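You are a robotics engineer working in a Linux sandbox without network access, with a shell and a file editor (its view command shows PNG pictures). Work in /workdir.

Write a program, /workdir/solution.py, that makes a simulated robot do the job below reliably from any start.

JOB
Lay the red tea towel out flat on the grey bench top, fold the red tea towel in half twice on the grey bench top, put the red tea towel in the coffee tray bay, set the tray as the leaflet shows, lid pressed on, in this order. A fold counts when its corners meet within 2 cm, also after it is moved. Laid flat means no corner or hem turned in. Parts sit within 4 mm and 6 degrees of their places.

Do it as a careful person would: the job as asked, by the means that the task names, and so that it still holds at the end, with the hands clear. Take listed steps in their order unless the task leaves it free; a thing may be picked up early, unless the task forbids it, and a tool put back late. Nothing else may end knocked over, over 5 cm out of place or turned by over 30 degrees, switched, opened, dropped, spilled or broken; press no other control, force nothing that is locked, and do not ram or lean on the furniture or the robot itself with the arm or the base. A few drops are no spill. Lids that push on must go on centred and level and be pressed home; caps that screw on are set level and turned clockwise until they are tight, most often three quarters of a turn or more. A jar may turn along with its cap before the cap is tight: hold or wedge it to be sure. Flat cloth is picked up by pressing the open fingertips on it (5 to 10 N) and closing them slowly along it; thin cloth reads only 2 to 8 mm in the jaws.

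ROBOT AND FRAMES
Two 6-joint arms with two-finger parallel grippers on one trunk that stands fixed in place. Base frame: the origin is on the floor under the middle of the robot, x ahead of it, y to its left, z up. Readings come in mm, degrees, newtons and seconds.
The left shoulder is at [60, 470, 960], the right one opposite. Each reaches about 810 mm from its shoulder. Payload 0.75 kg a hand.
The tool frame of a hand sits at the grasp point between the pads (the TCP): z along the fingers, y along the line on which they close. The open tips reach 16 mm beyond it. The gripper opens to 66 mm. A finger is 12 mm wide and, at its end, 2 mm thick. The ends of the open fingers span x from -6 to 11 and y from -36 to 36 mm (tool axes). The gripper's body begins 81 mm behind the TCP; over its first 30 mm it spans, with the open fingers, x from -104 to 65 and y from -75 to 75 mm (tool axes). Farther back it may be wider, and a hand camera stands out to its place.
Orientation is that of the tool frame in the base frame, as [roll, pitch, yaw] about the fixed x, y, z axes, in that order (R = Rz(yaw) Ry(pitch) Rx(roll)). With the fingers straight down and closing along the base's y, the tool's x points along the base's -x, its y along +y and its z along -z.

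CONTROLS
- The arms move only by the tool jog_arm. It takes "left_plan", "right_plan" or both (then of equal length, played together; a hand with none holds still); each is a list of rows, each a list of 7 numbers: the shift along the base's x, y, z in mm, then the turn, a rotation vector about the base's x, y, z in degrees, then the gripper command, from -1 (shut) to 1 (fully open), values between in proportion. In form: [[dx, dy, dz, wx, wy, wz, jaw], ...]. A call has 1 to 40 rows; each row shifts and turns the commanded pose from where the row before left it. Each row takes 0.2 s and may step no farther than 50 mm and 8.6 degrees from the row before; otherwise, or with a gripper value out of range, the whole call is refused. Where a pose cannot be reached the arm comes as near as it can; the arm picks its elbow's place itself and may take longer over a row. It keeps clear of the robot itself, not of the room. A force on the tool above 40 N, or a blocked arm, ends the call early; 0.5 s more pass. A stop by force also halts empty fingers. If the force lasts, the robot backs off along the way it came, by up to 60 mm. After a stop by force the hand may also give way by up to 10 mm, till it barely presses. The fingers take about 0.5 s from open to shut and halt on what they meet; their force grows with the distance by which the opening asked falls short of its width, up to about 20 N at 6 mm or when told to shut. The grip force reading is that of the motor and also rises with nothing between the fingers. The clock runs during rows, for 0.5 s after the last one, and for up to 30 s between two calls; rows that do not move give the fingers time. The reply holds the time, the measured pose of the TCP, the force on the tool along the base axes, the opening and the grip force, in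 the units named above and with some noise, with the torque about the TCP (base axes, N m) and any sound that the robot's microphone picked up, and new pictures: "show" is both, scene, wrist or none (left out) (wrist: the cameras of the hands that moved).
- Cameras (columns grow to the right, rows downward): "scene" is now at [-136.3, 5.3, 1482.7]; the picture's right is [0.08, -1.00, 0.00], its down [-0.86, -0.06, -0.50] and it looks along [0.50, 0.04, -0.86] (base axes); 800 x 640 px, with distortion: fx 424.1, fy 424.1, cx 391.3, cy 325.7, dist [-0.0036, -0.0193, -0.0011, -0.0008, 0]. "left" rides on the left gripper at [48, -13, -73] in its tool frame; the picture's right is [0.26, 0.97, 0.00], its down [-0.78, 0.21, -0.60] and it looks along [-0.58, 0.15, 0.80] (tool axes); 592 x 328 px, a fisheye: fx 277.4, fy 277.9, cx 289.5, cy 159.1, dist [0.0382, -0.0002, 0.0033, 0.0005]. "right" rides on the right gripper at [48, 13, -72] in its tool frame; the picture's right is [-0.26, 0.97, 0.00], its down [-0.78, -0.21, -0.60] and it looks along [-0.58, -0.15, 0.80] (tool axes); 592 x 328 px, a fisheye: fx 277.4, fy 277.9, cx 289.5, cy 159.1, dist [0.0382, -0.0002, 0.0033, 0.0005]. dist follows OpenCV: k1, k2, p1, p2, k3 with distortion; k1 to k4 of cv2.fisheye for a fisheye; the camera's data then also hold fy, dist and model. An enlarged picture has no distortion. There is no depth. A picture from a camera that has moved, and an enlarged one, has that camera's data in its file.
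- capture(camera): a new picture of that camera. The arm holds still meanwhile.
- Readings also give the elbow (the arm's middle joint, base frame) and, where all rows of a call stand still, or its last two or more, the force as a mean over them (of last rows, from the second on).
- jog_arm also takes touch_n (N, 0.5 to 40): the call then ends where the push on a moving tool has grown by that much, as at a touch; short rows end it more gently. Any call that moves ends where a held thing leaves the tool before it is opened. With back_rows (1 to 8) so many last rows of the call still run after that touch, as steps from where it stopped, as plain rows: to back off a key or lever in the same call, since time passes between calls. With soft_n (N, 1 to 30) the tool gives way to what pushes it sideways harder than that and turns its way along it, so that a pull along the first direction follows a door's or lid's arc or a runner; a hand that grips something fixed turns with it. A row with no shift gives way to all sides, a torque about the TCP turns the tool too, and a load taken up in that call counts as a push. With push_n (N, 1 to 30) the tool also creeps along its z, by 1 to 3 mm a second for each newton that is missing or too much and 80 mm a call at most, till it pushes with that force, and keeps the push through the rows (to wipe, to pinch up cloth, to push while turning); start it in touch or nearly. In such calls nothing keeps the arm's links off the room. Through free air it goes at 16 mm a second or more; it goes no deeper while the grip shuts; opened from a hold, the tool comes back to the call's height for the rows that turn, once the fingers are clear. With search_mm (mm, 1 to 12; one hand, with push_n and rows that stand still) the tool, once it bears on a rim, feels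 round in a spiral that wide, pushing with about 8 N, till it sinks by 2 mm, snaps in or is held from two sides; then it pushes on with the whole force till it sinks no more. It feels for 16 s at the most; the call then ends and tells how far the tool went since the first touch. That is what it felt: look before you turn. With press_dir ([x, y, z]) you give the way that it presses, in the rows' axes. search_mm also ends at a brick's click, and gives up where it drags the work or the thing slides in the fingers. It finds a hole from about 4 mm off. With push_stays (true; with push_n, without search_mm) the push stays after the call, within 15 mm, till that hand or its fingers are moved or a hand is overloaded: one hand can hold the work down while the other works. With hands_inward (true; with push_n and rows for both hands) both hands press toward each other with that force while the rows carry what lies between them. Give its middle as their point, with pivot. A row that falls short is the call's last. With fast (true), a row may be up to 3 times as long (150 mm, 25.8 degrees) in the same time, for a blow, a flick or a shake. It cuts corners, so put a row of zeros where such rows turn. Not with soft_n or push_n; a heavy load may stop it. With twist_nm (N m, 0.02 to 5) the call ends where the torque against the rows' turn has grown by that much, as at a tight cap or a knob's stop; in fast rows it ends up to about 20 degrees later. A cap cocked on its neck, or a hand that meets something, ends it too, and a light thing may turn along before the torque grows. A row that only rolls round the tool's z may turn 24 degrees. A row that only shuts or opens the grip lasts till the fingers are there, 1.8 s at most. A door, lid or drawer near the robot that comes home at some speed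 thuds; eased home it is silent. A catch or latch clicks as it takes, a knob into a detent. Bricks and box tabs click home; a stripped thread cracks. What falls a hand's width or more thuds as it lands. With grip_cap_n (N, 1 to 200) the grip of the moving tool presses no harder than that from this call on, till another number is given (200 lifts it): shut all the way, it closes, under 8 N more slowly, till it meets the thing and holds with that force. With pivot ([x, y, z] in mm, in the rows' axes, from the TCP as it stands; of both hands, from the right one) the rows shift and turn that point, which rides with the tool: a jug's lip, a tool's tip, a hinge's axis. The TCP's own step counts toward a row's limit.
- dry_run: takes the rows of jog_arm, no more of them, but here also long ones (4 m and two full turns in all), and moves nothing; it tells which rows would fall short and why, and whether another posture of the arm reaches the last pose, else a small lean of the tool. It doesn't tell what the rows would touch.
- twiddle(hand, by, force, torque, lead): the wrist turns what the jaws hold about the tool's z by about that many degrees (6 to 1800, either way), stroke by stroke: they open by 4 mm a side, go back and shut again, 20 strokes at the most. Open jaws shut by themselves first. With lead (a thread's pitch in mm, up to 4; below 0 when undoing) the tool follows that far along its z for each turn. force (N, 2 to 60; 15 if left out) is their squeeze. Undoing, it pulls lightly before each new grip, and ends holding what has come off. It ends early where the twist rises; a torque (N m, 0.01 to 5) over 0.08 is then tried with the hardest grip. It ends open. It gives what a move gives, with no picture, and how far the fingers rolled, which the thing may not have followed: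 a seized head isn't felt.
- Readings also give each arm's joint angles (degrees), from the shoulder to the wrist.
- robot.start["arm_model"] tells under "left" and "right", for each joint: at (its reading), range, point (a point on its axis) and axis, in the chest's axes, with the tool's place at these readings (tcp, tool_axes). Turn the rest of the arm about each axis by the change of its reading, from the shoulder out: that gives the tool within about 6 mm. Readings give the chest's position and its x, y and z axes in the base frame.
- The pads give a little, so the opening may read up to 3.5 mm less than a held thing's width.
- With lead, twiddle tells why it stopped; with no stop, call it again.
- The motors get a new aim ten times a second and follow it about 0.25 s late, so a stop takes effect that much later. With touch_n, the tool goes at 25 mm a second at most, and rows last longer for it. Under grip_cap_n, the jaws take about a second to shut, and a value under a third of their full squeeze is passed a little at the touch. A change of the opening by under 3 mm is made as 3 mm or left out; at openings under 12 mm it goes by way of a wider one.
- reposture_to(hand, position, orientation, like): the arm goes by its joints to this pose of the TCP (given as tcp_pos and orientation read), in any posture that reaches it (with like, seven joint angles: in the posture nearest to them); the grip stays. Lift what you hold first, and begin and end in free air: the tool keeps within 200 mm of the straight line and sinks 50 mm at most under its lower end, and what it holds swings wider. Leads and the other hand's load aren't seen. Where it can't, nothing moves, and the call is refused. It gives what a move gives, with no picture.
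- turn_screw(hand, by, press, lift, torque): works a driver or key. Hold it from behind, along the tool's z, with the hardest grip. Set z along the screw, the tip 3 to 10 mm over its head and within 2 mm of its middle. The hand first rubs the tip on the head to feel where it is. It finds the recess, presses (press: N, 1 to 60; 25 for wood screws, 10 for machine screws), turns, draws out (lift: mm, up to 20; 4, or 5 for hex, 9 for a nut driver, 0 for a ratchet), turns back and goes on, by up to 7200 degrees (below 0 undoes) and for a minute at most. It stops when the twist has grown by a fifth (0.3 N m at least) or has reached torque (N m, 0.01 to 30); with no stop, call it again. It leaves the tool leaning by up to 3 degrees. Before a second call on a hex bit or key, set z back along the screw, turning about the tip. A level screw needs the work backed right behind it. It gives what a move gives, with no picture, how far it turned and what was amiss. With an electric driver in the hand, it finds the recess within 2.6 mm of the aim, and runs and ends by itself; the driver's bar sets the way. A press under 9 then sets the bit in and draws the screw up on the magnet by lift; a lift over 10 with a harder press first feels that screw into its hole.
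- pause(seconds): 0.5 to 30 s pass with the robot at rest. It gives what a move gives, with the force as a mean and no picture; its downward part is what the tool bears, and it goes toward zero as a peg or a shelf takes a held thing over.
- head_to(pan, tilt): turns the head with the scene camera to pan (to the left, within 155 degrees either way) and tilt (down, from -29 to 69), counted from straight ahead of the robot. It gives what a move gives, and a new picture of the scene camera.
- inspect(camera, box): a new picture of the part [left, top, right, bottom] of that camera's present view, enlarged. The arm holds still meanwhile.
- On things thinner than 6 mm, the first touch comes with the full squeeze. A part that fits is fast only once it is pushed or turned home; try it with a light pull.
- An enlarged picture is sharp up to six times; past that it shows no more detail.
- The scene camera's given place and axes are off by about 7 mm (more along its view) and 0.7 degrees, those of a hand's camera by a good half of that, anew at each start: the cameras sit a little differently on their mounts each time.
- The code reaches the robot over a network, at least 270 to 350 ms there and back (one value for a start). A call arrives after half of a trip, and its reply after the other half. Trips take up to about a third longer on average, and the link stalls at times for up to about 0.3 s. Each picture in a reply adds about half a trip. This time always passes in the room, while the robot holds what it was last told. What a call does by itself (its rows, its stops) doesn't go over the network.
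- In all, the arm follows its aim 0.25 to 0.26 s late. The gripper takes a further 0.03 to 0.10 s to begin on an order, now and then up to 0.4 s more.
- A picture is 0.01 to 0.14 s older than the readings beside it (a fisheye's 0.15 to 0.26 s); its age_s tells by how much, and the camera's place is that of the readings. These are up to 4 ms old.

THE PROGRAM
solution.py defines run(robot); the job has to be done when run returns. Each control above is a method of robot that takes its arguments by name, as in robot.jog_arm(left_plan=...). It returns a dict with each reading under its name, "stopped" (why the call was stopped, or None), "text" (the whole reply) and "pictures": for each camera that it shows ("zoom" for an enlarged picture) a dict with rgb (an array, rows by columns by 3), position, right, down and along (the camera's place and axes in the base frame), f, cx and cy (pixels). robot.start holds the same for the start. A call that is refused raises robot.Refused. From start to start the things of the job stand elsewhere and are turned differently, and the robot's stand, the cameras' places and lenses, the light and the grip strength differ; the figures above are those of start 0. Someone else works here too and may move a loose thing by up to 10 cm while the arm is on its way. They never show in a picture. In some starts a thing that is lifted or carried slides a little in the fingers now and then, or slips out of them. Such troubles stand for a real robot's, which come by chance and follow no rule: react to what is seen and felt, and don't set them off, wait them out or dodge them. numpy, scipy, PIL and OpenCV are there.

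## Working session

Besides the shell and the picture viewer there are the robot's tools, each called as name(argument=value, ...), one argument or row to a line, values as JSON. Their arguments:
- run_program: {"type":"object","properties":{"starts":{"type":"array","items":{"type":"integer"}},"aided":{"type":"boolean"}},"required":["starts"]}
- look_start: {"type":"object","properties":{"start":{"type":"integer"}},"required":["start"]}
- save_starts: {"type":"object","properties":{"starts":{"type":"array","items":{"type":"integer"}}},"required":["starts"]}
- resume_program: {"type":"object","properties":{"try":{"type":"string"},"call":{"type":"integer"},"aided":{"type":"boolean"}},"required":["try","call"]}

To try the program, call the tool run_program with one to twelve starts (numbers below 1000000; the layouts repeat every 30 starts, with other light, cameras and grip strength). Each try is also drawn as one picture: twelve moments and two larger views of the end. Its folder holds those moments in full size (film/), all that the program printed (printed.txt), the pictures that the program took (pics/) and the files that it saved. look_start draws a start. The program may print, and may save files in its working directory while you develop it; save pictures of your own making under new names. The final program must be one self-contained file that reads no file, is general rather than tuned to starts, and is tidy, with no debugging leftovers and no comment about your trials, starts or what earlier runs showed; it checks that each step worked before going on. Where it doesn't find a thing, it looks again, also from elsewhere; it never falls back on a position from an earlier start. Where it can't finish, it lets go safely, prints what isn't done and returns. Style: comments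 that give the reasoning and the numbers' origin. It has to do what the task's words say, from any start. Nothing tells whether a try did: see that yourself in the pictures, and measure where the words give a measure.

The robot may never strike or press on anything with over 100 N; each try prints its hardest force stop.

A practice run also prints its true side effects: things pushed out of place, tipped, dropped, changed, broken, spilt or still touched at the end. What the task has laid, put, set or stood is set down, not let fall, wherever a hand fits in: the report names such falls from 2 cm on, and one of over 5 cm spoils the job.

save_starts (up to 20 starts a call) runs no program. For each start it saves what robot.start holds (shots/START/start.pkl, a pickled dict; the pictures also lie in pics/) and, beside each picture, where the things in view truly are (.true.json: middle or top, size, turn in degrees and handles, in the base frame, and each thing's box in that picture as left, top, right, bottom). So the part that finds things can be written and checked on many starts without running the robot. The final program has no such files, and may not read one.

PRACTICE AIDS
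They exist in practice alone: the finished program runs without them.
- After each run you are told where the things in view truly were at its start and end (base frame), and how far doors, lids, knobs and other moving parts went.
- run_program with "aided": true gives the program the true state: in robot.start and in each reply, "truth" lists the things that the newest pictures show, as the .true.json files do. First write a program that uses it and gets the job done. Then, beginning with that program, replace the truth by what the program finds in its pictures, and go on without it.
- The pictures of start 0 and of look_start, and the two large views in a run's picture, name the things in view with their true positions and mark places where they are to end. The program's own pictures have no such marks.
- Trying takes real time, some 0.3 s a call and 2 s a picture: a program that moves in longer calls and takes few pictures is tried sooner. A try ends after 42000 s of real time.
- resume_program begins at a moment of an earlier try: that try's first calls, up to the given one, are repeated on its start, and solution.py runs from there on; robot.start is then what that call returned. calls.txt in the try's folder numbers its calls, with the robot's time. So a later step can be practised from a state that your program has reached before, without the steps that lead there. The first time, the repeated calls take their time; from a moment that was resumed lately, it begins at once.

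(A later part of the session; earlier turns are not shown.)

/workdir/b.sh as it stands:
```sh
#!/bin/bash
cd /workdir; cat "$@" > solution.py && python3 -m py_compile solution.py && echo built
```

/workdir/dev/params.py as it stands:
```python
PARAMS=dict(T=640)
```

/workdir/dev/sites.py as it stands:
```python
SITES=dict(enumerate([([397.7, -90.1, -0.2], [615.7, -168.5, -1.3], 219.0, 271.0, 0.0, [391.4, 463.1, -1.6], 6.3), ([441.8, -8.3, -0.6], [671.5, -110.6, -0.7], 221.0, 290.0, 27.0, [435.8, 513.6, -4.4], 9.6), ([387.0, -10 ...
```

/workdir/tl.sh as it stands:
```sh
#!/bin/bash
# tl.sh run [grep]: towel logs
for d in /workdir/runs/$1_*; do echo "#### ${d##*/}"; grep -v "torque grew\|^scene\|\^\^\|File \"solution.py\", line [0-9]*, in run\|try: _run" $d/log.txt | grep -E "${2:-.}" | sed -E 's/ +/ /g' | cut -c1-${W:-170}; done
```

run_program(
  starts=[35,36,37,43,50,51,53,55,56,57],
  aided=true,
)

```text
start 35: the program ran to its end; ended at 578 s after 285 calls; force stops 0; side effects: none; picture: runs/165_start35/film.png
truly, at the start (base frame, mm): red tea towel middle [324.0, 334.0, 760.0], its own corners [[370.0, 402.0, 741.0], [414.0, 282.0, 761.0], [206.0, 214.0, 741.0], [286.0, 436.0, 742.0]], 29% lying open; grey bench top top [575.0, 10.0, 740.0], turned -90.0 degrees; coffee tray bay top [395.0, -17.0, 745.0], turned -90.0 degrees; espresso cup middle [265.0, -348.0, 777.0], turned -90.0 degrees; espresso cup middle [349.0, -348.0, 777.0], turned -90.0 degrees; espresso cup middle [265.0, -432.0, 777.0], turned -90.0 degrees; espresso cup middle [350.0, -441.0, 777.0], turned 134.0 degrees; sugar pot middle [433.0, -348.0, 779.0], turned -90.0 degrees; milk flask middle [532.0, -397.0, 786.0], turned -167.0 degrees; sugar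 pot lid middle [470.0, -477.0, 759.0], turned 105.0 degrees; coffee tray middle [395.0, -100.0, 755.0], turned -90.0 degrees; crockery board middle [385.0, -390.0, 744.0], turned -90.0 degrees; leaflet middle [711.0, -218.0, 873.0], turned -91.0 degrees
truly, at the end (base frame, mm): red tea towel middle [485.0, 7.0, 743.0], its own corners [[342.0, 181.0, 745.0], [321.0, -139.0, 741.0], [610.0, -199.0, 743.0], [633.0, 190.0, 741.0]], 89% lying open; grey bench top top [575.0, 10.0, 740.0], turned -90.0 degrees; coffee tray bay top [392.0, 518.0, 745.0], turned -92.0 degrees; espresso cup middle [265.0, -348.0, 777.0], turned -90.0 degrees; espresso cup middle [349.0, -348.0, 777.0], turned -90.0 degrees; espresso cup middle [265.0, -432.0, 777.0], turned -90.0 degrees; espresso cup middle [350.0, -441.0, 777.0], turned 134.0 degrees; sugar pot middle [433.0, -348.0, 779.0], turned -90.0 degrees; milk flask middle [532.0, -397.0, 786.0], turned -167.0 degrees; sugar pot lid middle [470.0, -477.0, 759.0], turned 105.0 degrees; coffee tray middle [389.0, 435.0, 755.0], turned -92.0 degrees; crockery board middle [385.0, -390.0, 744.0], turned -90.0 degrees

start 36: the program ran to its end; ended at 560 s after 275 calls; force stops 0; side effects: none; picture: runs/165_start36/film.png
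truly, at the start (base frame, mm): red tea towel middle [418.0, 301.0, 760.0], its own corners [[425.0, 365.0, 741.0], [528.0, 279.0, 758.0], [436.0, 148.0, 741.0], [334.0, 353.0, 743.0]], 31% lying open; grey bench top top [575.0, 60.0, 740.0], turned -90.0 degrees; coffee tray bay top [395.0, 33.0, 745.0], turned -90.0 degrees; espresso cup middle [265.0, -298.0, 777.0], turned -90.0 degrees; espresso cup middle [349.0, -298.0, 777.0], turned -90.0 degrees; espresso cup middle [265.0, -382.0, 777.0], turned -90.0 degrees; espresso cup middle [349.0, -382.0, 777.0], turned -90.0 degrees; sugar pot middle [433.0, -298.0, 779.0], turned -90.0 degrees; milk flask middle [531.0, -344.0, 786.0], turned 66.0 degrees; sugar pot lid middle [436.0, -410.0, 762.0], turned -176.0 degrees; coffee tray middle [395.0, -50.0, 755.0], turned -90.0 degrees; crockery board middle [385.0, -340.0, 744.0], turned -90.0 degrees; leaflet middle [705.0, -130.0, 873.0], turned -90.0 degrees
truly, at the end (base frame, mm): red tea towel middle [414.0, 17.0, 742.0], its own corners [[487.0, -180.0, 741.0], [475.0, 200.0, 753.0], [479.0, 211.0, 758.0], [488.0, -175.0, 743.0]], 51% lying open; grey bench top top [575.0, 60.0, 740.0], turned -90.0 degrees; coffee tray bay top [393.0, 561.0, 745.0], turned -91.0 degrees; espresso cup middle [265.0, -298.0, 777.0], turned -90.0 degrees; espresso cup middle [349.0, -298.0, 777.0], turned -90.0 degrees; espresso cup middle [265.0, -382.0, 777.0], turned -90.0 degrees; espresso cup middle [349.0, -382.0, 777.0], turned -90.0 degrees; sugar pot middle [433.0, -298.0, 779.0], turned -90.0 degrees; milk flask middle [531.0, -344.0, 786.0], turned 66.0 degrees; sugar pot lid middle [436.0, -410.0, 762.0], turned -176.0 degrees; coffee tray middle [391.0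, 477.0, 755.0], turned -91.0 degrees

start 37: the program ran to its end; ended at 461 s after 245 calls; force stops 0; side effects: none; picture: runs/165_start37/film.png
truly, at the start (base frame, mm): red tea towel middle [429.0, 237.0, 763.0], its own corners [[457.0, 295.0, 756.0], [516.0, 193.0, 782.0], [414.0, 199.0, 805.0], [359.0, 314.0, 742.0]], 23% lying open; grey bench top top [575.0, -40.0, 740.0], turned -90.0 degrees; coffee tray bay top [395.0, -67.0, 745.0], turned -90.0 degrees; espresso cup middle [289.0, -430.0, 777.0], turned 126.0 degrees; espresso cup middle [364.0, -399.0, 777.0], turned -88.0 degrees; espresso cup middle [298.0, -531.0, 774.0], turned -76.0 degrees; espresso cup middle [387.0, -483.0, 777.0], turned -109.0 degrees; sugar pot middle [448.0, -396.0, 779.0], turned -88.0 degrees; milk flask middle [529.0, -394.0, 786.0], turned -88.0 degrees; sugar pot lid middle [487.0, -486.0, 762.0], turned 32.0 degrees; coffee tray middle [395.0, -150.0, 755.0], turned -90.0 degrees; crockery board middle [401.0, -440.0, 744.0], turned -88.0 degrees; leaflet middle [708.0, -238.0, 873.0], turned -91.0 degrees
truly, at the end (base frame, mm): red tea towel middle [408.0, -16.0, 743.0], its own corners [[480.0, 163.0, 741.0], [462.0, -219.0, 742.0], [492.0, -195.0, 741.0], [475.0, 188.0, 741.0]], 51% lying open; grey bench top top [575.0, -40.0, 740.0], turned -90.0 degrees; coffee tray bay top [405.0, 472.0, 745.0], turned -84.0 degrees; espresso cup middle [289.0, -430.0, 777.0], turned 126.0 degrees; espresso cup middle [364.0, -399.0, 777.0], turned -88.0 degrees; espresso cup middle [298.0, -531.0, 774.0], turned -76.0 degrees; espresso cup middle [387.0, -483.0, 777.0], turned -109.0 degrees; sugar pot middle [448.0, -396.0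, 779.0], turned -88.0 degrees; milk flask middle [529.0, -394.0, 786.0], turned -88.0 degrees; sugar pot lid middle [487.0, -486.0, 762.0], turned 32.0 degrees; crockery board middle [401.0, -440.0, 744.0], turned -88.0 degrees; coffee tray middle [413.0, 389.0, 755.0], turned -84.0 degrees

start 43: the program ran to its end; ended at 493 s after 239 calls; force stops 0; side effects: none; picture: runs/165_start43/film.png
truly, at the start (base frame, mm): red tea towel middle [395.0, 299.0, 761.0], its own corners [[399.0, 365.0, 741.0], [497.0, 290.0, 760.0], [428.0, 177.0, 741.0], [333.0, 362.0, 742.0]], 28% lying open; grey bench top top [575.0, 60.0, 740.0], turned -90.0 degrees; coffee tray bay top [395.0, 33.0, 745.0], turned -90.0 degrees; espresso cup middle [268.0, -304.0, 777.0], turned -90.0 degrees; espresso cup middle [352.0, -304.0, 777.0], turned -90.0 degrees; espresso cup middle [267.0, -388.0, 777.0], turned -90.0 degrees; espresso cup middle [540.0, -391.0, 777.0], turned 71.0 degrees; sugar pot middle [436.0, -305.0, 779.0], turned -90.0 degrees; milk flask middle [550.0, -304.0, 786.0], turned 107.0 degrees; sugar pot lid middle [370.0, -379.0, 762.0], turned -8.0 degrees; coffee tray middle [395.0, -50.0, 755.0], turned -90.0 degrees; crockery board middle [387.0, -347.0, 744.0], turned -90.0 degrees; leaflet middle [705.0, -130.0, 873.0], turned -90.0 degrees
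truly, at the end (base frame, mm): red tea towel middle [437.0, 17.0, 742.0], its own corners [[586.0, -170.0, 741.0], [590.0, 201.0, 742.0], [294.0, 217.0, 741.0], [294.0, -178.0, 741.0]], 98% lying open; grey bench top top [575.0, 60.0, 740.0], turned -90.0 degrees; coffee tray bay top [396.0, 562.0, 745.0], turned -91.0 degrees; espresso cup middle [268.0, -304.0, 777.0], turned -90.0 degrees; espresso cup middle [352.0, -304.0, 777.0], turned -90.0 degrees; espresso cup middle [267.0, -388.0, 777.0], turned -90.0 degrees; espresso cup middle [540.0, -391.0, 777.0], turned 71.0 degrees; sugar pot middle [436.0, -305.0, 779.0], turned -90.0 degrees; milk flask middle [550.0, -304.0, 786.0], turned 107.0 degrees; sugar pot lid middle [370.0, -379.0, 762.0], turned -8.0 degrees; coffee tray middle [395.0, 479.0, 755.0], turned -91.0 degrees

start 50: the program ran to its end; ended at 467 s after 235 calls; force stops 0; side effects: none; picture: runs/165_start50/film.png
truly, at the start (base frame, mm): red tea towel middle [497.0, 391.0, 761.0], its own corners [[488.0, 453.0, 741.0], [603.0, 355.0, 771.0], [508.0, 350.0, 763.0], [431.0, 467.0, 741.0]], 28% lying open; grey bench top top [675.0, 60.0, 740.0], turned -90.0 degrees; coffee tray bay top [495.0, 33.0, 745.0], turned -90.0 degrees; espresso cup middle [375.0, -308.0, 777.0], turned -87.0 degrees; espresso cup middle [459.0, -304.0, 777.0], turned -87.0 degrees; espresso cup middle [379.0, -392.0, 777.0], turned -87.0 degrees; espresso cup middle [626.0, -428.0, 774.0], turned 18.0 degrees; sugar pot middle [543.0, -300.0, 779.0], turned -87.0 degrees; milk flask middle [624.0, -296.0, 786.0], turned -87.0 degrees; sugar pot lid middle [538.0, -426.0, 760.0], turned 88.0 degrees; coffee tray middle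 [495.0, -50.0, 755.0], turned -90.0 degrees; crockery board middle [497.0, -344.0, 744.0], turned -87.0 degrees
truly, at the end (base frame, mm): red tea towel middle [412.0, 15.0, 742.0], its own corners [[486.0, 208.0, 741.0], [478.0, -176.0, 741.0], [484.0, -179.0, 745.0], [483.0, 211.0, 742.0]], 50% lying open; grey bench top top [675.0, 60.0, 740.0], turned -90.0 degrees; coffee tray bay top [493.0, 571.0, 745.0], turned -94.0 degrees; espresso cup middle [375.0, -308.0, 777.0], turned -87.0 degrees; espresso cup middle [459.0, -304.0, 777.0], turned -87.0 degrees; espresso cup middle [379.0, -392.0, 777.0], turned -87.0 degrees; espresso cup middle [626.0, -428.0, 774.0], turned 18.0 degrees; sugar pot middle [543.0, -300.0, 779.0], turned -87.0 degrees; milk flask middle [624.0, -296.0, 786.0], turned -87.0 degrees; sugar pot lid middle [538.0, -426.0, 760.0], turned 88.0 degrees; coffee tray middle [488.0, 487.0, 755.0], turned -94.0 degrees
truly, parts that move: brown carton left bottom flap turns from 90 (shut) to 0 (open) degrees: 0 at the start, 0 to 0 on the way, 0 at the end; brown carton front bottom flap turns from 90 (shut) to 0 (open) degrees: 0 at the start, 0 to 0 on the way, 0 at the end; brown carton back bottom flap turns from 90 (shut) to 0 (open) degrees: 0 at the start, 0 to 0 on the way, 0 at the end; brown carton right bottom flap turns from 90 (shut) to 0 (open) degrees: -0 at the start, -0 to -0 on the way, -0 at the end

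start 51: the program ran to its end; ended at 442 s after 229 calls; force stops 0; side effects: none; picture: runs/165_start51/film.png
truly, at the start (base frame, mm): red tea towel middle [423.0, 412.0, 760.0], its own corners [[483.0, 474.0, 746.0], [518.0, 366.0, 763.0], [398.0, 283.0, 741.0], [390.0, 517.0, 742.0]], 27% lying open; grey bench top top [575.0, 110.0, 740.0], turned -90.0 degrees; coffee tray bay top [395.0, 83.0, 745.0], turned -90.0 degrees; espresso cup middle [265.0, -248.0, 777.0], turned -90.0 degrees; espresso cup middle [349.0, -248.0, 777.0], turned -90.0 degrees; espresso cup middle [265.0, -332.0, 777.0], turned -90.0 degrees; espresso cup middle [406.0, -343.0, 777.0], turned 67.0 degrees; sugar pot middle [433.0, -248.0, 779.0], turned -90.0 degrees; milk flask middle [573.0, -272.0, 782.0], turned 178.0 degrees; sugar pot lid middle [492.0, -343.0, 762.0], turned -119.0 degrees; coffee tray middle [395.0, 0.0, 755.0], turned -90.0 degrees; crockery board middle [385.0, -290.0, 744.0], turned -90.0 degrees; leaflet middle [709.0, -98.0, 873.0], turned -91.0 degrees
truly, at the end (base frame, mm): red tea towel middle [481.0, 62.0, 744.0], its own corners [[606.0, -141.0, 741.0], [624.0, 243.0, 741.0], [328.0, 235.0, 745.0], [328.0, -80.0, 741.0]], 88% lying open; grey bench top top [575.0, 110.0, 740.0], turned -90.0 degrees; coffee tray bay top [378.0, 606.0, 745.0], turned -95.0 degrees; espresso cup middle [265.0, -248.0, 777.0], turned -90.0 degrees; espresso cup middle [349.0, -248.0, 777.0], turned -90.0 degrees; espresso cup middle [265.0, -332.0, 777.0], turned -90.0 degrees; espresso cup middle [406.0, -343.0, 777.0], turned 67.0 degrees; sugar pot middle [433.0, -248.0, 779.0], turned -90.0 degrees; milk flask middle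 [573.0, -272.0, 782.0], turned 178.0 degrees; sugar pot lid middle [492.0, -343.0, 762.0], turned -119.0 degrees; coffee tray middle [371.0, 523.0, 755.0], turned -95.0 degrees

start 53: the program ran to its end; ended at 630 s after 312 calls; force stops 0; side effects: none; picture: runs/165_start53/film.png
truly, at the start (base frame, mm): red tea towel middle [402.0, 314.0, 762.0], its own corners [[451.0, 376.0, 741.0], [490.0, 273.0, 763.0], [409.0, 289.0, 778.0], [356.0, 415.0, 741.0]], 22% lying open; grey bench top top [625.0, 10.0, 740.0], turned -90.0 degrees; coffee tray bay top [445.0, -17.0, 745.0], turned -90.0 degrees; espresso cup middle [315.0, -348.0, 777.0], turned -90.0 degrees; espresso cup middle [399.0, -348.0, 777.0], turned -90.0 degrees; espresso cup middle [315.0, -432.0, 777.0], turned -90.0 degrees; espresso cup middle [399.0, -432.0, 777.0], turned -90.0 degrees; sugar pot middle [470.0, -338.0, 779.0], turned -109.0 degrees; milk flask middle [565.0, -348.0, 786.0], turned -90.0 degrees; sugar pot lid middle [578.0, -430.0, 762.0], turned 41.0 degrees; coffee tray middle [445.0, -100.0, 755.0], turned -90.0 degrees; crockery board middle [435.0, -390.0, 744.0], turned -90.0 degrees
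truly, at the end (base frame, mm): red tea towel middle [441.0, 7.0, 741.0], its own corners [[579.0, 207.0, 741.0], [601.0, -177.0, 742.0], [305.0, -196.0, 741.0], [288.0, 198.0, 741.0]], 99% lying open; grey bench top top [625.0, 10.0, 740.0], turned -90.0 degrees; coffee tray bay top [440.0, 513.0, 745.0], turned -92.0 degrees; espresso cup middle [315.0, -348.0, 777.0], turned -90.0 degrees; espresso cup middle [399.0, -348.0, 777.0], turned -90.0 degrees; espresso cup middle [315.0, -432.0, 777.0], turned -90.0 degrees; espresso cup middle [399.0, -432.0, 777.0], turned -90.0 degrees; sugar pot middle [470.0, -338.0, 779.0], turned -109.0 degrees; milk flask middle [565.0, -348.0, 786.0], turned -90.0 degrees; sugar pot lid middle [578.0, -430.0, 762.0], turned 41.0 degrees; coffee tray middle [437.0, 429.0, 755.0], turned -92.0 degrees; crockery board middle [435.0, -390.0, 744.0], turned -90.0 degrees

start 55: the program ran to its end; ended at 661 s after 369 calls; force stops 0; side effects: none; picture: runs/165_start55/film.png
truly, at the start (base frame, mm): red tea towel middle [525.0, 385.0, 763.0], its own corners [[554.0, 440.0, 753.0], [624.0, 331.0, 764.0], [534.0, 353.0, 789.0], [464.0, 463.0, 741.0]], 26% lying open; grey bench top top [675.0, 60.0, 740.0], turned -90.0 degrees; coffee tray bay top [495.0, 33.0, 745.0], turned -90.0 degrees; espresso cup middle [365.0, -298.0, 777.0], turned -90.0 degrees; espresso cup middle [449.0, -337.0, 777.0], turned -70.0 degrees; espresso cup middle [394.0, -430.0, 774.0], turned 12.0 degrees; espresso cup middle [632.0, -386.0, 777.0], turned 153.0 degrees; sugar pot middle [533.0, -298.0, 779.0], turned -90.0 degrees; milk flask middle [670.0, -305.0, 782.0], turned -6.0 degrees; sugar pot lid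 middle [533.0, -382.0, 762.0], turned -90.0 degrees; coffee tray middle [495.0, -50.0, 755.0], turned -90.0 degrees; crockery board middle [485.0, -340.0, 744.0], turned -90.0 degrees
truly, at the end (base frame, mm): red tea towel middle [426.0, 21.0, 743.0], its own corners [[487.0, 218.0, 744.0], [493.0, -167.0, 741.0], [449.0, -173.0, 749.0], [410.0, 210.0, 746.0]], 44% lying open; grey bench top top [675.0, 60.0, 740.0], turned -90.0 degrees; coffee tray bay top [492.0, 566.0, 745.0], turned -95.0 degrees; espresso cup middle [365.0, -298.0, 777.0], turned -90.0 degrees; espresso cup middle [449.0, -337.0, 777.0], turned -70.0 degrees; espresso cup middle [394.0, -430.0, 774.0], turned 12.0 degrees; espresso cup middle [632.0, -386.0, 777.0], turned 153.0 degrees; sugar pot middle [533.0, -298.0, 779.0], turned -90.0 degrees; milk flask middle [670.0, -305.0, 782.0], turned -6.0 degrees; sugar pot lid middle [533.0, -382.0, 762.0], turned -90.0 degrees; coffee tray middle [485.0, 483.0, 755.0], turned -95.0 degrees
truly, parts that move: brown carton left bottom flap turns from 90 (shut) to 0 (open) degrees: 0 at the start, 0 to 0 on the way, 0 at the end; brown carton front bottom flap turns from 90 (shut) to 0 (open) degrees: 0 at the start, 0 to 0 on the way, 0 at the end; brown carton back bottom flap turns from 90 (shut) to 0 (open) degrees: 0 at the start, 0 to 0 on the way, 0 at the end; brown carton right bottom flap turns from 90 (shut) to 0 (open) degrees: -0 at the start, -0 to -0 on the way, -0 at the end

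start 56: the program ran to its end; ended at 450 s after 222 calls; force stops 0; side effects: none; picture: runs/165_start56/film.png
truly, at the start (base frame, mm): red tea towel middle [454.0, 261.0, 761.0], its own corners [[445.0, 329.0, 741.0], [549.0, 266.0, 748.0], [446.0, 202.0, 794.0], [331.0, 311.0, 741.0]], 27% lying open; grey bench top top [625.0, -40.0, 740.0], turned -90.0 degrees; coffee tray bay top [445.0, -67.0, 745.0], turned -90.0 degrees; espresso cup middle [315.0, -398.0, 777.0], turned -90.0 degrees; espresso cup middle [395.0, -411.0, 777.0], turned 120.0 degrees; espresso cup middle [322.0, -505.0, 777.0], turned -94.0 degrees; espresso cup middle [404.0, -502.0, 777.0], turned 109.0 degrees; sugar pot middle [483.0, -398.0, 779.0], turned -90.0 degrees; milk flask middle [619.0, -444.0, 782.0], turned -147.0 degrees; sugar pot lid middle [495.0, -480.0, 762.0], turned -91.0 degrees; coffee tray middle [445.0, -150.0, 755.0], turned -90.0 degrees; crockery board middle [435.0, -440.0, 744.0], turned -90.0 degrees; leaflet middle [755.0, -230.0, 873.0], turned -90.0 degrees
truly, at the end (base frame, mm): red tea towel middle [435.0, 39.0, 743.0], its own corners [[522.0, 210.0, 744.0], [455.0, -179.0, 741.0], [522.0, -121.0, 742.0], [492.0, 246.0, 756.0]], 52% lying open; grey bench top top [625.0, -40.0, 740.0], turned -90.0 degrees; coffee tray bay top [460.0, 513.0, 745.0], turned -86.0 degrees; espresso cup middle [315.0, -398.0, 777.0], turned -90.0 degrees; espresso cup middle [395.0, -411.0, 777.0], turned 120.0 degrees; espresso cup middle [322.0, -505.0, 777.0], turned -94.0 degrees; espresso cup middle [404.0, -502.0, 777.0], turned 109.0 degrees; sugar pot middle [483.0, -398.0, 779.0], turned -90.0 degrees; milk flask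 middle [619.0, -444.0, 782.0], turned -147.0 degrees; sugar pot lid middle [495.0, -480.0, 762.0], turned -91.0 degrees; crockery board middle [435.0, -440.0, 744.0], turned -90.0 degrees; coffee tray middle [466.0, 430.0, 755.0], turned -86.0 degrees

start 57: the program ran to its end; ended at 541 s after 315 calls; force stops 0; side effects: none; picture: runs/165_start57/film.png
truly, at the start (base frame, mm): red tea towel middle [461.0, 323.0, 764.0], its own corners [[463.0, 369.0, 741.0], [558.0, 223.0, 741.0], [488.0, 284.0, 767.0], [409.0, 405.0, 741.0]], 23% lying open; grey bench top top [625.0, 60.0, 740.0], turned -90.0 degrees; coffee tray bay top [445.0, 33.0, 745.0], turned -90.0 degrees; espresso cup middle [315.0, -295.0, 777.0], turned -90.0 degrees; espresso cup middle [399.0, -294.0, 777.0], turned -90.0 degrees; espresso cup middle [315.0, -379.0, 777.0], turned -90.0 degrees; espresso cup middle [398.0, -405.0, 777.0], turned 94.0 degrees; sugar pot middle [483.0, -294.0, 779.0], turned -90.0 degrees; milk flask middle [614.0, -339.0, 783.0], turned 3.0 degrees; sugar pot lid middle [504.0, -375.0, 762.0], turned 52.0 degrees; coffee tray middle [445.0, -50.0, 755.0], turned -90.0 degrees; crockery board middle [435.0, -336.0, 744.0], turned -90.0 degrees
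truly, at the end (base frame, mm): red tea towel middle [413.0, 21.0, 742.0], its own corners [[494.0, 197.0, 743.0], [485.0, -176.0, 741.0], [490.0, -160.0, 744.0], [471.0, 227.0, 741.0]], 50% lying open; grey bench top top [625.0, 60.0, 740.0], turned -90.0 degrees; coffee tray bay top [454.0, 582.0, 745.0], turned -87.0 degrees; espresso cup middle [315.0, -295.0, 777.0], turned -90.0 degrees; espresso cup middle [399.0, -294.0, 777.0], turned -90.0 degrees; espresso cup middle [315.0, -379.0, 777.0], turned -90.0 degrees; espresso cup middle [398.0, -405.0, 777.0], turned 94.0 degrees; sugar pot middle [483.0, -294.0, 779.0], turned -90.0 degrees; milk flask middle [614.0, -339.0, 783.0], turned 3.0 degrees; sugar pot lid middle [504.0, -375.0, 762.0], turned 52.0 degrees; coffee tray middle [458.0, 499.0, 755.0], turned -87.0 degrees
```

```bash
cd /workdir; W=150 ./tl.sh 165 | grep -v "catch\|tray\|site\|tip \|riangle\|TRIANGLE\|DIAGONAL\|aim\|sides short\|BITE" | head -190
```

```text
#### 165_start35
 l shift [0. 0.] [0. 0.] level 2.2 z 744
 HOLD l d47 w 6.2 f 15 (-55 -11 19)
 r shift [9.8 0.5] [0. 0.] level 2.0 z 739
 HOLD r d26 w 1.8 f 29 (11 -4 15) (-62 -22 -4)
130 LONG HEM
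 138 right hand out of reach, approached as far as the arm can: row 1 (row 1: the arm can't take that pose from this posture; short by 0.0 mm and
143 SHEET t=286 601,204,2 589,-149,1 294,-166,1 362,208,1 top 19 open 0.82
153 DRAGGED t=312 624,211,1 607,-149,1 372,-180,1 377,210,1 top 23 open 0.78
 l shift [-23. 0.5] [-1. 0.] level 0.7 z 743
 HOLD l d47 w 3.2 f 4
183 trace r [-31.1 -4.3] [-10. 2.2] floor 742 742 743 entry 118 off 7
 moved -0 12
 HOLD r d21 w 1.6 f 29 (12 -2 27)
207 trace l [-12.1 -4.7] [-3. 2.1] floor 744 745 745 entry 307 off 5
 moved -3 7
 HOLD l d21 w 1.7 f 29 (19 -1 16)
216 NEAR HEM 432.3
229 SHEET t=461 281,189,5 299,-201,1 592,-190,6 576,198,1 top 7 open 0.99
239 DRAGGED t=486 368,199,5 368,-189,1 614,-199,1 633,190,1 top 19 open 0.86
 l shift [12. -0.] [-1. 0.] level 0.7 z 743
 HOLD l d47 w 2.4 f 29
269 trace r [ -8. -13.] [-14. 2.] floor 743 742 742 entry 132 off 7
 moved 2 7
 HOLD r d21 w 0.0 f 20
 widths [0.0]
279 UNDONE the towel left the fingers
#### 165_start36
 l shift [0. 0.] [0. 0.] level 1.7 z 744
 HOLD l d47 w 4.0 f 30
 l shift [-0.4 14.9] [ 0.1 -2.2] level 3.6 z 740
 HOLD l d26 w 1.6 f 14 (17 -4 3)
105 LONG HEM
 widths [1.6, 0.3]
106 UNDONE the towel left the fingers
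 r shift [-1.2 15.6] [-0.7 4.2] level 4.3 z 740
 HOLD r d26 w 1.9 f 30 (16 -16 0)
159 LONG HEM
172 SHEET t=366 584,-188,2 570,189,13 291,196,2 289,-198,1 top 13 open 0.98
182 DRAGGED t=393 609,-187,4 628,186,13 363,217,2 361,-176,1 top 35 open 0.87
 l shift [-6. -0.] [0. 0.] level 2.5 z 741
 HOLD l d47 w 2.5 f 30
210 trace r [-12. 19.] [-8. 4.] floor 745 746 748 entry 89 off -8
 moved -3 10
 HOLD r d21 w 1.6 f 30 (-15 -1 27)
234 trace l [-20.1 21.9] [ 1. -1.] floor 744 744 743 entry 329 off 10
 moved -4 5
 HOLD l d21 w 1.9 f 30 (14 -1 21)
243 HELD 1
 end 0.77 [486.1 4.6] 1 guess off [-13.9 -4.2]
 lean [-26.5 -4.6] [-23.8 6. ]
251 | l s61 z60 B163 | r s62 z62 B164 T [484. 476. 411. 405.] [ 2. 13. 77. 89.]
253 | l s55 z59 B164 | r s55 z62 B163 T [484. 476. 416. 411.] [ 2. 13. 77. 89.]
255 | l s49 z60 B162 | r s49 z62 B151 T [484. 476. 421. 417.] [ 2. 13. 77. 89.]
257 | l s43 z58 B156 T [484. 477. 428. 417.] [ 2. 13. 76. 89.]
259 | l s37 z59 B149 T [484. 477. 433. 418.] [ 2. 13. 76. 89.]
 lean [-28.5 -2.7] [-24.3 5.7]
267 low t=548 486,-180,1 475,200,13 467,212,42 458,-158,51 top 51 open 0.51 GAP 32.0 61.0
 piece [415.2 5.7] 90 398 x 155 fill 0.948
273 FOLD1 t=558 487,-180,1 475,200,13 479,211,18 488,-175,3 top 18 open 0.51 GAP 5.0 13.0
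273 UV (0 0 1) (380 9 13) (391 5 18) (5 -1 3) top 18 MAX 391
#### 165_start37
 l shift [0. 0.] [0. 0.] level 3.1 z 744
 HOLD l d47 w 5.3 f 33 (7 64 -26) (-16 -5 18)
 l shift [0. 6.] [ 0.6 -3.2] level 4.7 z 738
 HOLD l d26 w 1.9 f 33 (16 -17 17)
128 LONG HEM
141 SHEET t=275 576,189,6 615,-188,13 329,-218,1 284,174,1 top 13 open 0.98
151 DRAGGED t=300 636,163,7 622,-185,24 359,-215,1 354,180,1 top 24 open 0.89
 l shift [-5. -0.] [3. 0.] level 4.3 z 737
 HOLD l d47 w 2.6 f 33
180 trace r [-3.1 14. ] [-25. 4.9] floor 749 750 751 entry 123 off -13
 moved -3 3
 HOLD r d21 w 1.9 f 33 (-5 -2 41)
204 trace l [-15. 7.9] [-4. -9.] floor 745 740 736 entry 308 off 35
 moved -10 0
 HOLD l d21 w 1.9 f 33 (19 -2 25)
213 HELD 1
 end 0.72 [474. -29.3] -2 guess off [-26. -0.1]
 lean [-23.9 -6.3] [-32.7 0.1]
221 | l s62 z63 B164 | r s62 z60 B153 T [471. 470. 404. 393.] [ 4. 1. 89. 80.]
223 | l s55 z63 B164 | r s57 z60 B147 T [471. 471. 410. 392.] [ 4. 1. 89. 84.]
225 | l s49 z63 B163 T [471. 471. 411. 398.] [ 4. 1. 89. 83.]
227 | l s43 z63 B158 T [471. 471. 411. 408.] [ 4. 1. 89. 82.]
229 | l s37 z62 B152 T [471. 471. 411. 414.] [ 4. 1. 89. 81.]
 lean [-24.1 -6. ] [-32.8 0.1]
237 low t=449 478,161,4 463,-220,1 457,-206,53 449,186,45 top 53 open 0.47 GAP 54.0 56.0
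 piece [417.3 -18.2] 90 406 x 155 fill 0.918
243 FOLD1 t=458 480,163,1 462,-219,2 492,-195,1 475,188,1 top 19 open 0.51 GAP 25.0 38.0
243 UV (0 0 1) (-382 21 2) (-358 -9 1) (25 5 1) top 19 MAX 407
#### 165_start43
 l shift [0. 0.] [0. 0.] level 4.2 z 745
 HOLD l d47 w 3.2 f 33
 l shift [ 9.7 -5.4] [-0.5 -2.8] level 3.3 z 741
 HOLD l d26 w 1.7 f 32 (23 3 2)
141 LONG HEM
154 SHEET t=308 379,-228,6 279,156,1 571,210,1 553,-169,3 top 20 open 0.89
164 DRAGGED t=335 373,-183,6 370,212,1 633,206,1 557,-169,3 top 22 open 0.82
 l shift [2. 0.] [-1. -0.] level 0.9 z 742
 HOLD l d47 w 2.9 f 6
193 trace r [-0.3 22. ] [-4. 2.9] floor 748 748 752 entry 96 off -7
 moved -7 9
 HOLD r d21 w 1.2 f 32 (-10 0 33)
217 trace l [-28.2 12.6] [0. 0.] floor 742 744 745 entry 324 off 13
 moved -6 11
 HOLD l d21 w 1.7 f 33 (-2 -0 21)
226 NEAR HEM 461.4
239 SHEET t=492 586,-170,1 590,201,2 294,217,1 294,-178,1 top 19 open 0.98
#### 165_start50
 l shift [0. 0.] [0. 0.] level 1.4 z 743
 HOLD l d47 w 0.0 f 23
 l shift [0. 0.] [0. 0.] level 1.3 z 743
 HOLD l d47 w 1.9 f 9 (-49 25 -34)
 l shift [14.5 -6.9] [ 0.2 -2.3] level 3.2 z 740
 HOLD l d26 w 1.4 f 33 (21 -2 7)
123 LONG HEM
136 SHEET t=276 582,218,1 603,-170,1 307,-192,1 287,202,3 top 5 open 1.00
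146 DRAGGED t=304 669,223,1 675,-164,1 379,-177,1 375,220,4 top 6 open 0.98
 l shift [12. 0.] [1. 0.] level 1.9 z 740
 HOLD l d47 w 2.4 f 32
174 trace r [-1.1 31. ] [-3. -3.] floor 746 745 747 entry 79 off -16
 moved -6 7
 HOLD r d21 w 1.6 f 33 (2 1 33)
198 trace l [-5. -0.] [1. 1.] floor 744 743 742 entry 312 off 16
 moved -12 7
 HOLD l d21 w 1.6 f 33 (18 3 24)
207 HELD 1
 end 0.76 [463. 10.6] -1 guess off [-37. 0.6]
 lean [-30.5 -1.5] [-28.4 3.6]
215 | l s63 z59 B155 | r s62 z63 B145 T [482. 481. 408. 408.] [ 1. 1. 91. 75.]
217 | l s57 z60 B155 T [482. 481. 408. 414.] [ 1. 1. 91. 75.]
219 | l s51 z59 B147 T [482. 481. 408. 420.] [ 1. 1. 91. 74.]
 lean [-28.5 -2.4] [-26.7 4.6]
227 low t=454 486,209,1 478,-176,1 464,-176,53 460,220,41 top 53 open 0.50 GAP 49.0 54.0
 piece [396.3 12.3] 90 399 x 150 fill 0.948
233 FOLD1 t=464 486,208,1 478,-176,1 484,-179,5 483,211,2 top 16 open 0.50 GAP 4.0 8.0
233 UV (0 0 1) (-384 11 1) (-387 5 5) (3 3 2) top 16 MAX 390
#### 165_start51
 l shift [0. 0.] [0. 0.] level 0.5 z 745
 HOLD l d47 w 5.2 f 33
 STOP 43 stopped in row 28 (left hand): the arm was blocked; the commanded pose is now the measured one
 r shift [ 2.4 14.2] [-1.3 3.4] level 2.7 z 740
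 HOLD r d26 w 1.9 f 33 (16 17 -2)
162 LONG HEM
175 SHEET t=326 597,-134,1 607,241,1 311,247,6 325,-144,1 top 15 open 0.97
185 DRAGGED t=351 600,-139,1 638,238,1 359,265,5 363,-130,1 top 26 open 0.88
 l shift [-7. 0.1] [-3. 0.] level -0.6 z 745
 HOLD l d47 w 3.0 f 3
213 trace r [-6.9 11.1] [-21. 0.2] floor 741 739 743 entry 64 off -1
 moved 2 10
 HOLD r d21 w 0.0 f 24
 widths [0.0]
223 UNDONE the towel left the fingers
#### 165_start53
 l shift [0. 0.] [0. 0.] level 1.6 z 747
 HOLD l d47 w 3.3 f 29 (-18 -1 18)
 l shift [15.6 3.6] [-0.3 -1.4] level 1.4 z 741
 HOLD l d26 w 1.4 f 33 (9 -14 -10)
132 LONG HEM
145 SHEET t=283 578,189,1 557,-195,15 370,-236,1 284,152,1 top 22 open 0.89
155 DRAGGED t=309 667,181,1 573,-195,18 375,-196,1 376,200,1 top 22 open 0.89
 l shift [8. 0.1] [-1. -0.] level 0.1 z 742
 HOLD l d47 w 3.1 f 12
183 trace r [-2.3 24. ] [-4. -2.1] floor 745 747 748 entry 110 off -10
 moved -1 6
 HOLD r d21 w 1.8 f 33 (-6 -1 39)
207 trace l [ 1.1 -7. ] [-3. 3.] floor 745 742 742 entry 305 off 12
 moved -3 0
 HOLD l d21 w 1.6 f 33 (50 6 6)
216 NEAR HEM 427.1
229 SHEET t=457 297,188,2 328,-201,1 552,-177,3 519,206,6 top 11 open 0.88
239 DRAGGED t=482 375,203,2 376,-192,1 601,-181,3 589,204,7 top 13 open 0.86
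 l shift [14. 0.1] [-2. -0.] level -0.2 z 742
 HOLD l d47 w 2.8 f 6
266 trace r [14.9 7.1] [-5. -4.] floor 745 747 751 entry 124 off -10
 moved -1 8
 HOLD r d21 w 1.2 f 33 (-23 -10 27)
290 trace l [-11.2 22.9] [1. 3.] floor 743 741 742 entry 335 off 15
 moved -7 12
 HOLD l d21 w 1.5 f 33 (19 1 15)
299 NEAR HEM 600.0
312 SHEET t=629 579,207,1 601,-177,2 305,-196,1 288,198,1 top 9 open 0.99
#### 165_start55
 l shift [0. 0.] [0. 0.] level 1.2 z 743
 HOLD l d47 w 4.0 f 33 (-56 28 -13) (-35 -42 23) (53 30 -18)
 r shift [ 3.5 18.6] [-1.7 6.3] level 5.8 z 740
 HOLD r d26 w 1.6 f 33 (26 -8 -1)
174 LONG HEM
187 SHEET t=314 425,252,1 323,-132,1 546,-166,7 597,206,3 top 24 open 0.77
197 DRAGGED t=339 367,226,1 355,-167,1 580,-164,6 540,216,3 top 26 open 0.75
```

```bash
cd /workdir; ls; wc -l dev/*.py; cat bp.sh; cat tl.sh
```

```text
__pycache__
b.sh
be.sh
bp.sh
bt.sh
bx.sh
cl.sh
dev
last.sh
pics
runs
shots
show.sh
solution.py
start0
tl.sh
tmp
z.sh
   259 dev/cloth.py
   228 dev/cloth_136.py
   236 dev/cloth_163.py
   229 dev/cloth_164.py
   369 dev/core.py
   311 dev/crock.py
    90 dev/dbg.py
     6 dev/e.py
     7 dev/e1.py
     8 dev/e10.py
    18 dev/e11.py
     4 dev/e12.py
    25 dev/e13.py
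    33 dev/e14.py
    12 dev/e15.py
    27 dev/e16.py
    30 dev/e17.py
    15 dev/e18.py
     9 dev/e2.py
    12 dev/e3.py
     9 dev/e4.py
     4 dev/e5.py
    11 dev/e6.py
     9 dev/e7.py
    22 dev/e8.py
     9 dev/e9.py
    13 dev/e_play.py
    10 dev/e_x.py
   150 dev/fit.py
   205 dev/fold.py
   204 dev/fold_136.py
   205 dev/fold_163.py
   204 dev/fold_flip.py
   182 dev/fold_margin.py
   203 dev/fold_tent.py
   155 dev/lay.py
   163 dev/lib0.py
    21 dev/m1.py
    27 dev/m2.py
    16 dev/m3.py
     1 dev/params.py
    86 dev/pinch.py
   220 dev/see.py
     1 dev/sites.py
   236 dev/spread.py
   215 dev/spread_164.py
   115 dev/things.py
   169 dev/towel.py
   150 dev/towel_old.py
    46 dev/vis.py
     5 dev/wrap.py
  4994 total
cd /workdir; echo "PARAMS=dict($2)" > dev/params.py; ./b.sh dev/core.py dev/fit.py dev/things.py dev/see.py dev/cloth.py dev/spread.py dev/fold.py dev/crock.py dev/dbg.py dev/sites.py dev/params.py dev/$1.py dev/wrap.py
#!/bin/bash
# tl.sh run [grep]: towel logs
for d in /workdir/runs/$1_*; do echo "#### ${d##*/}"; grep -v "torque grew\|^scene\|\^\^\|File \"solution.py\", line [0-9]*, in run\|try: _run" $d/log.txt | grep -E "${2:-.}" | sed -E 's/ +/ /g' | cut -c1-${W:-170}; done
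```

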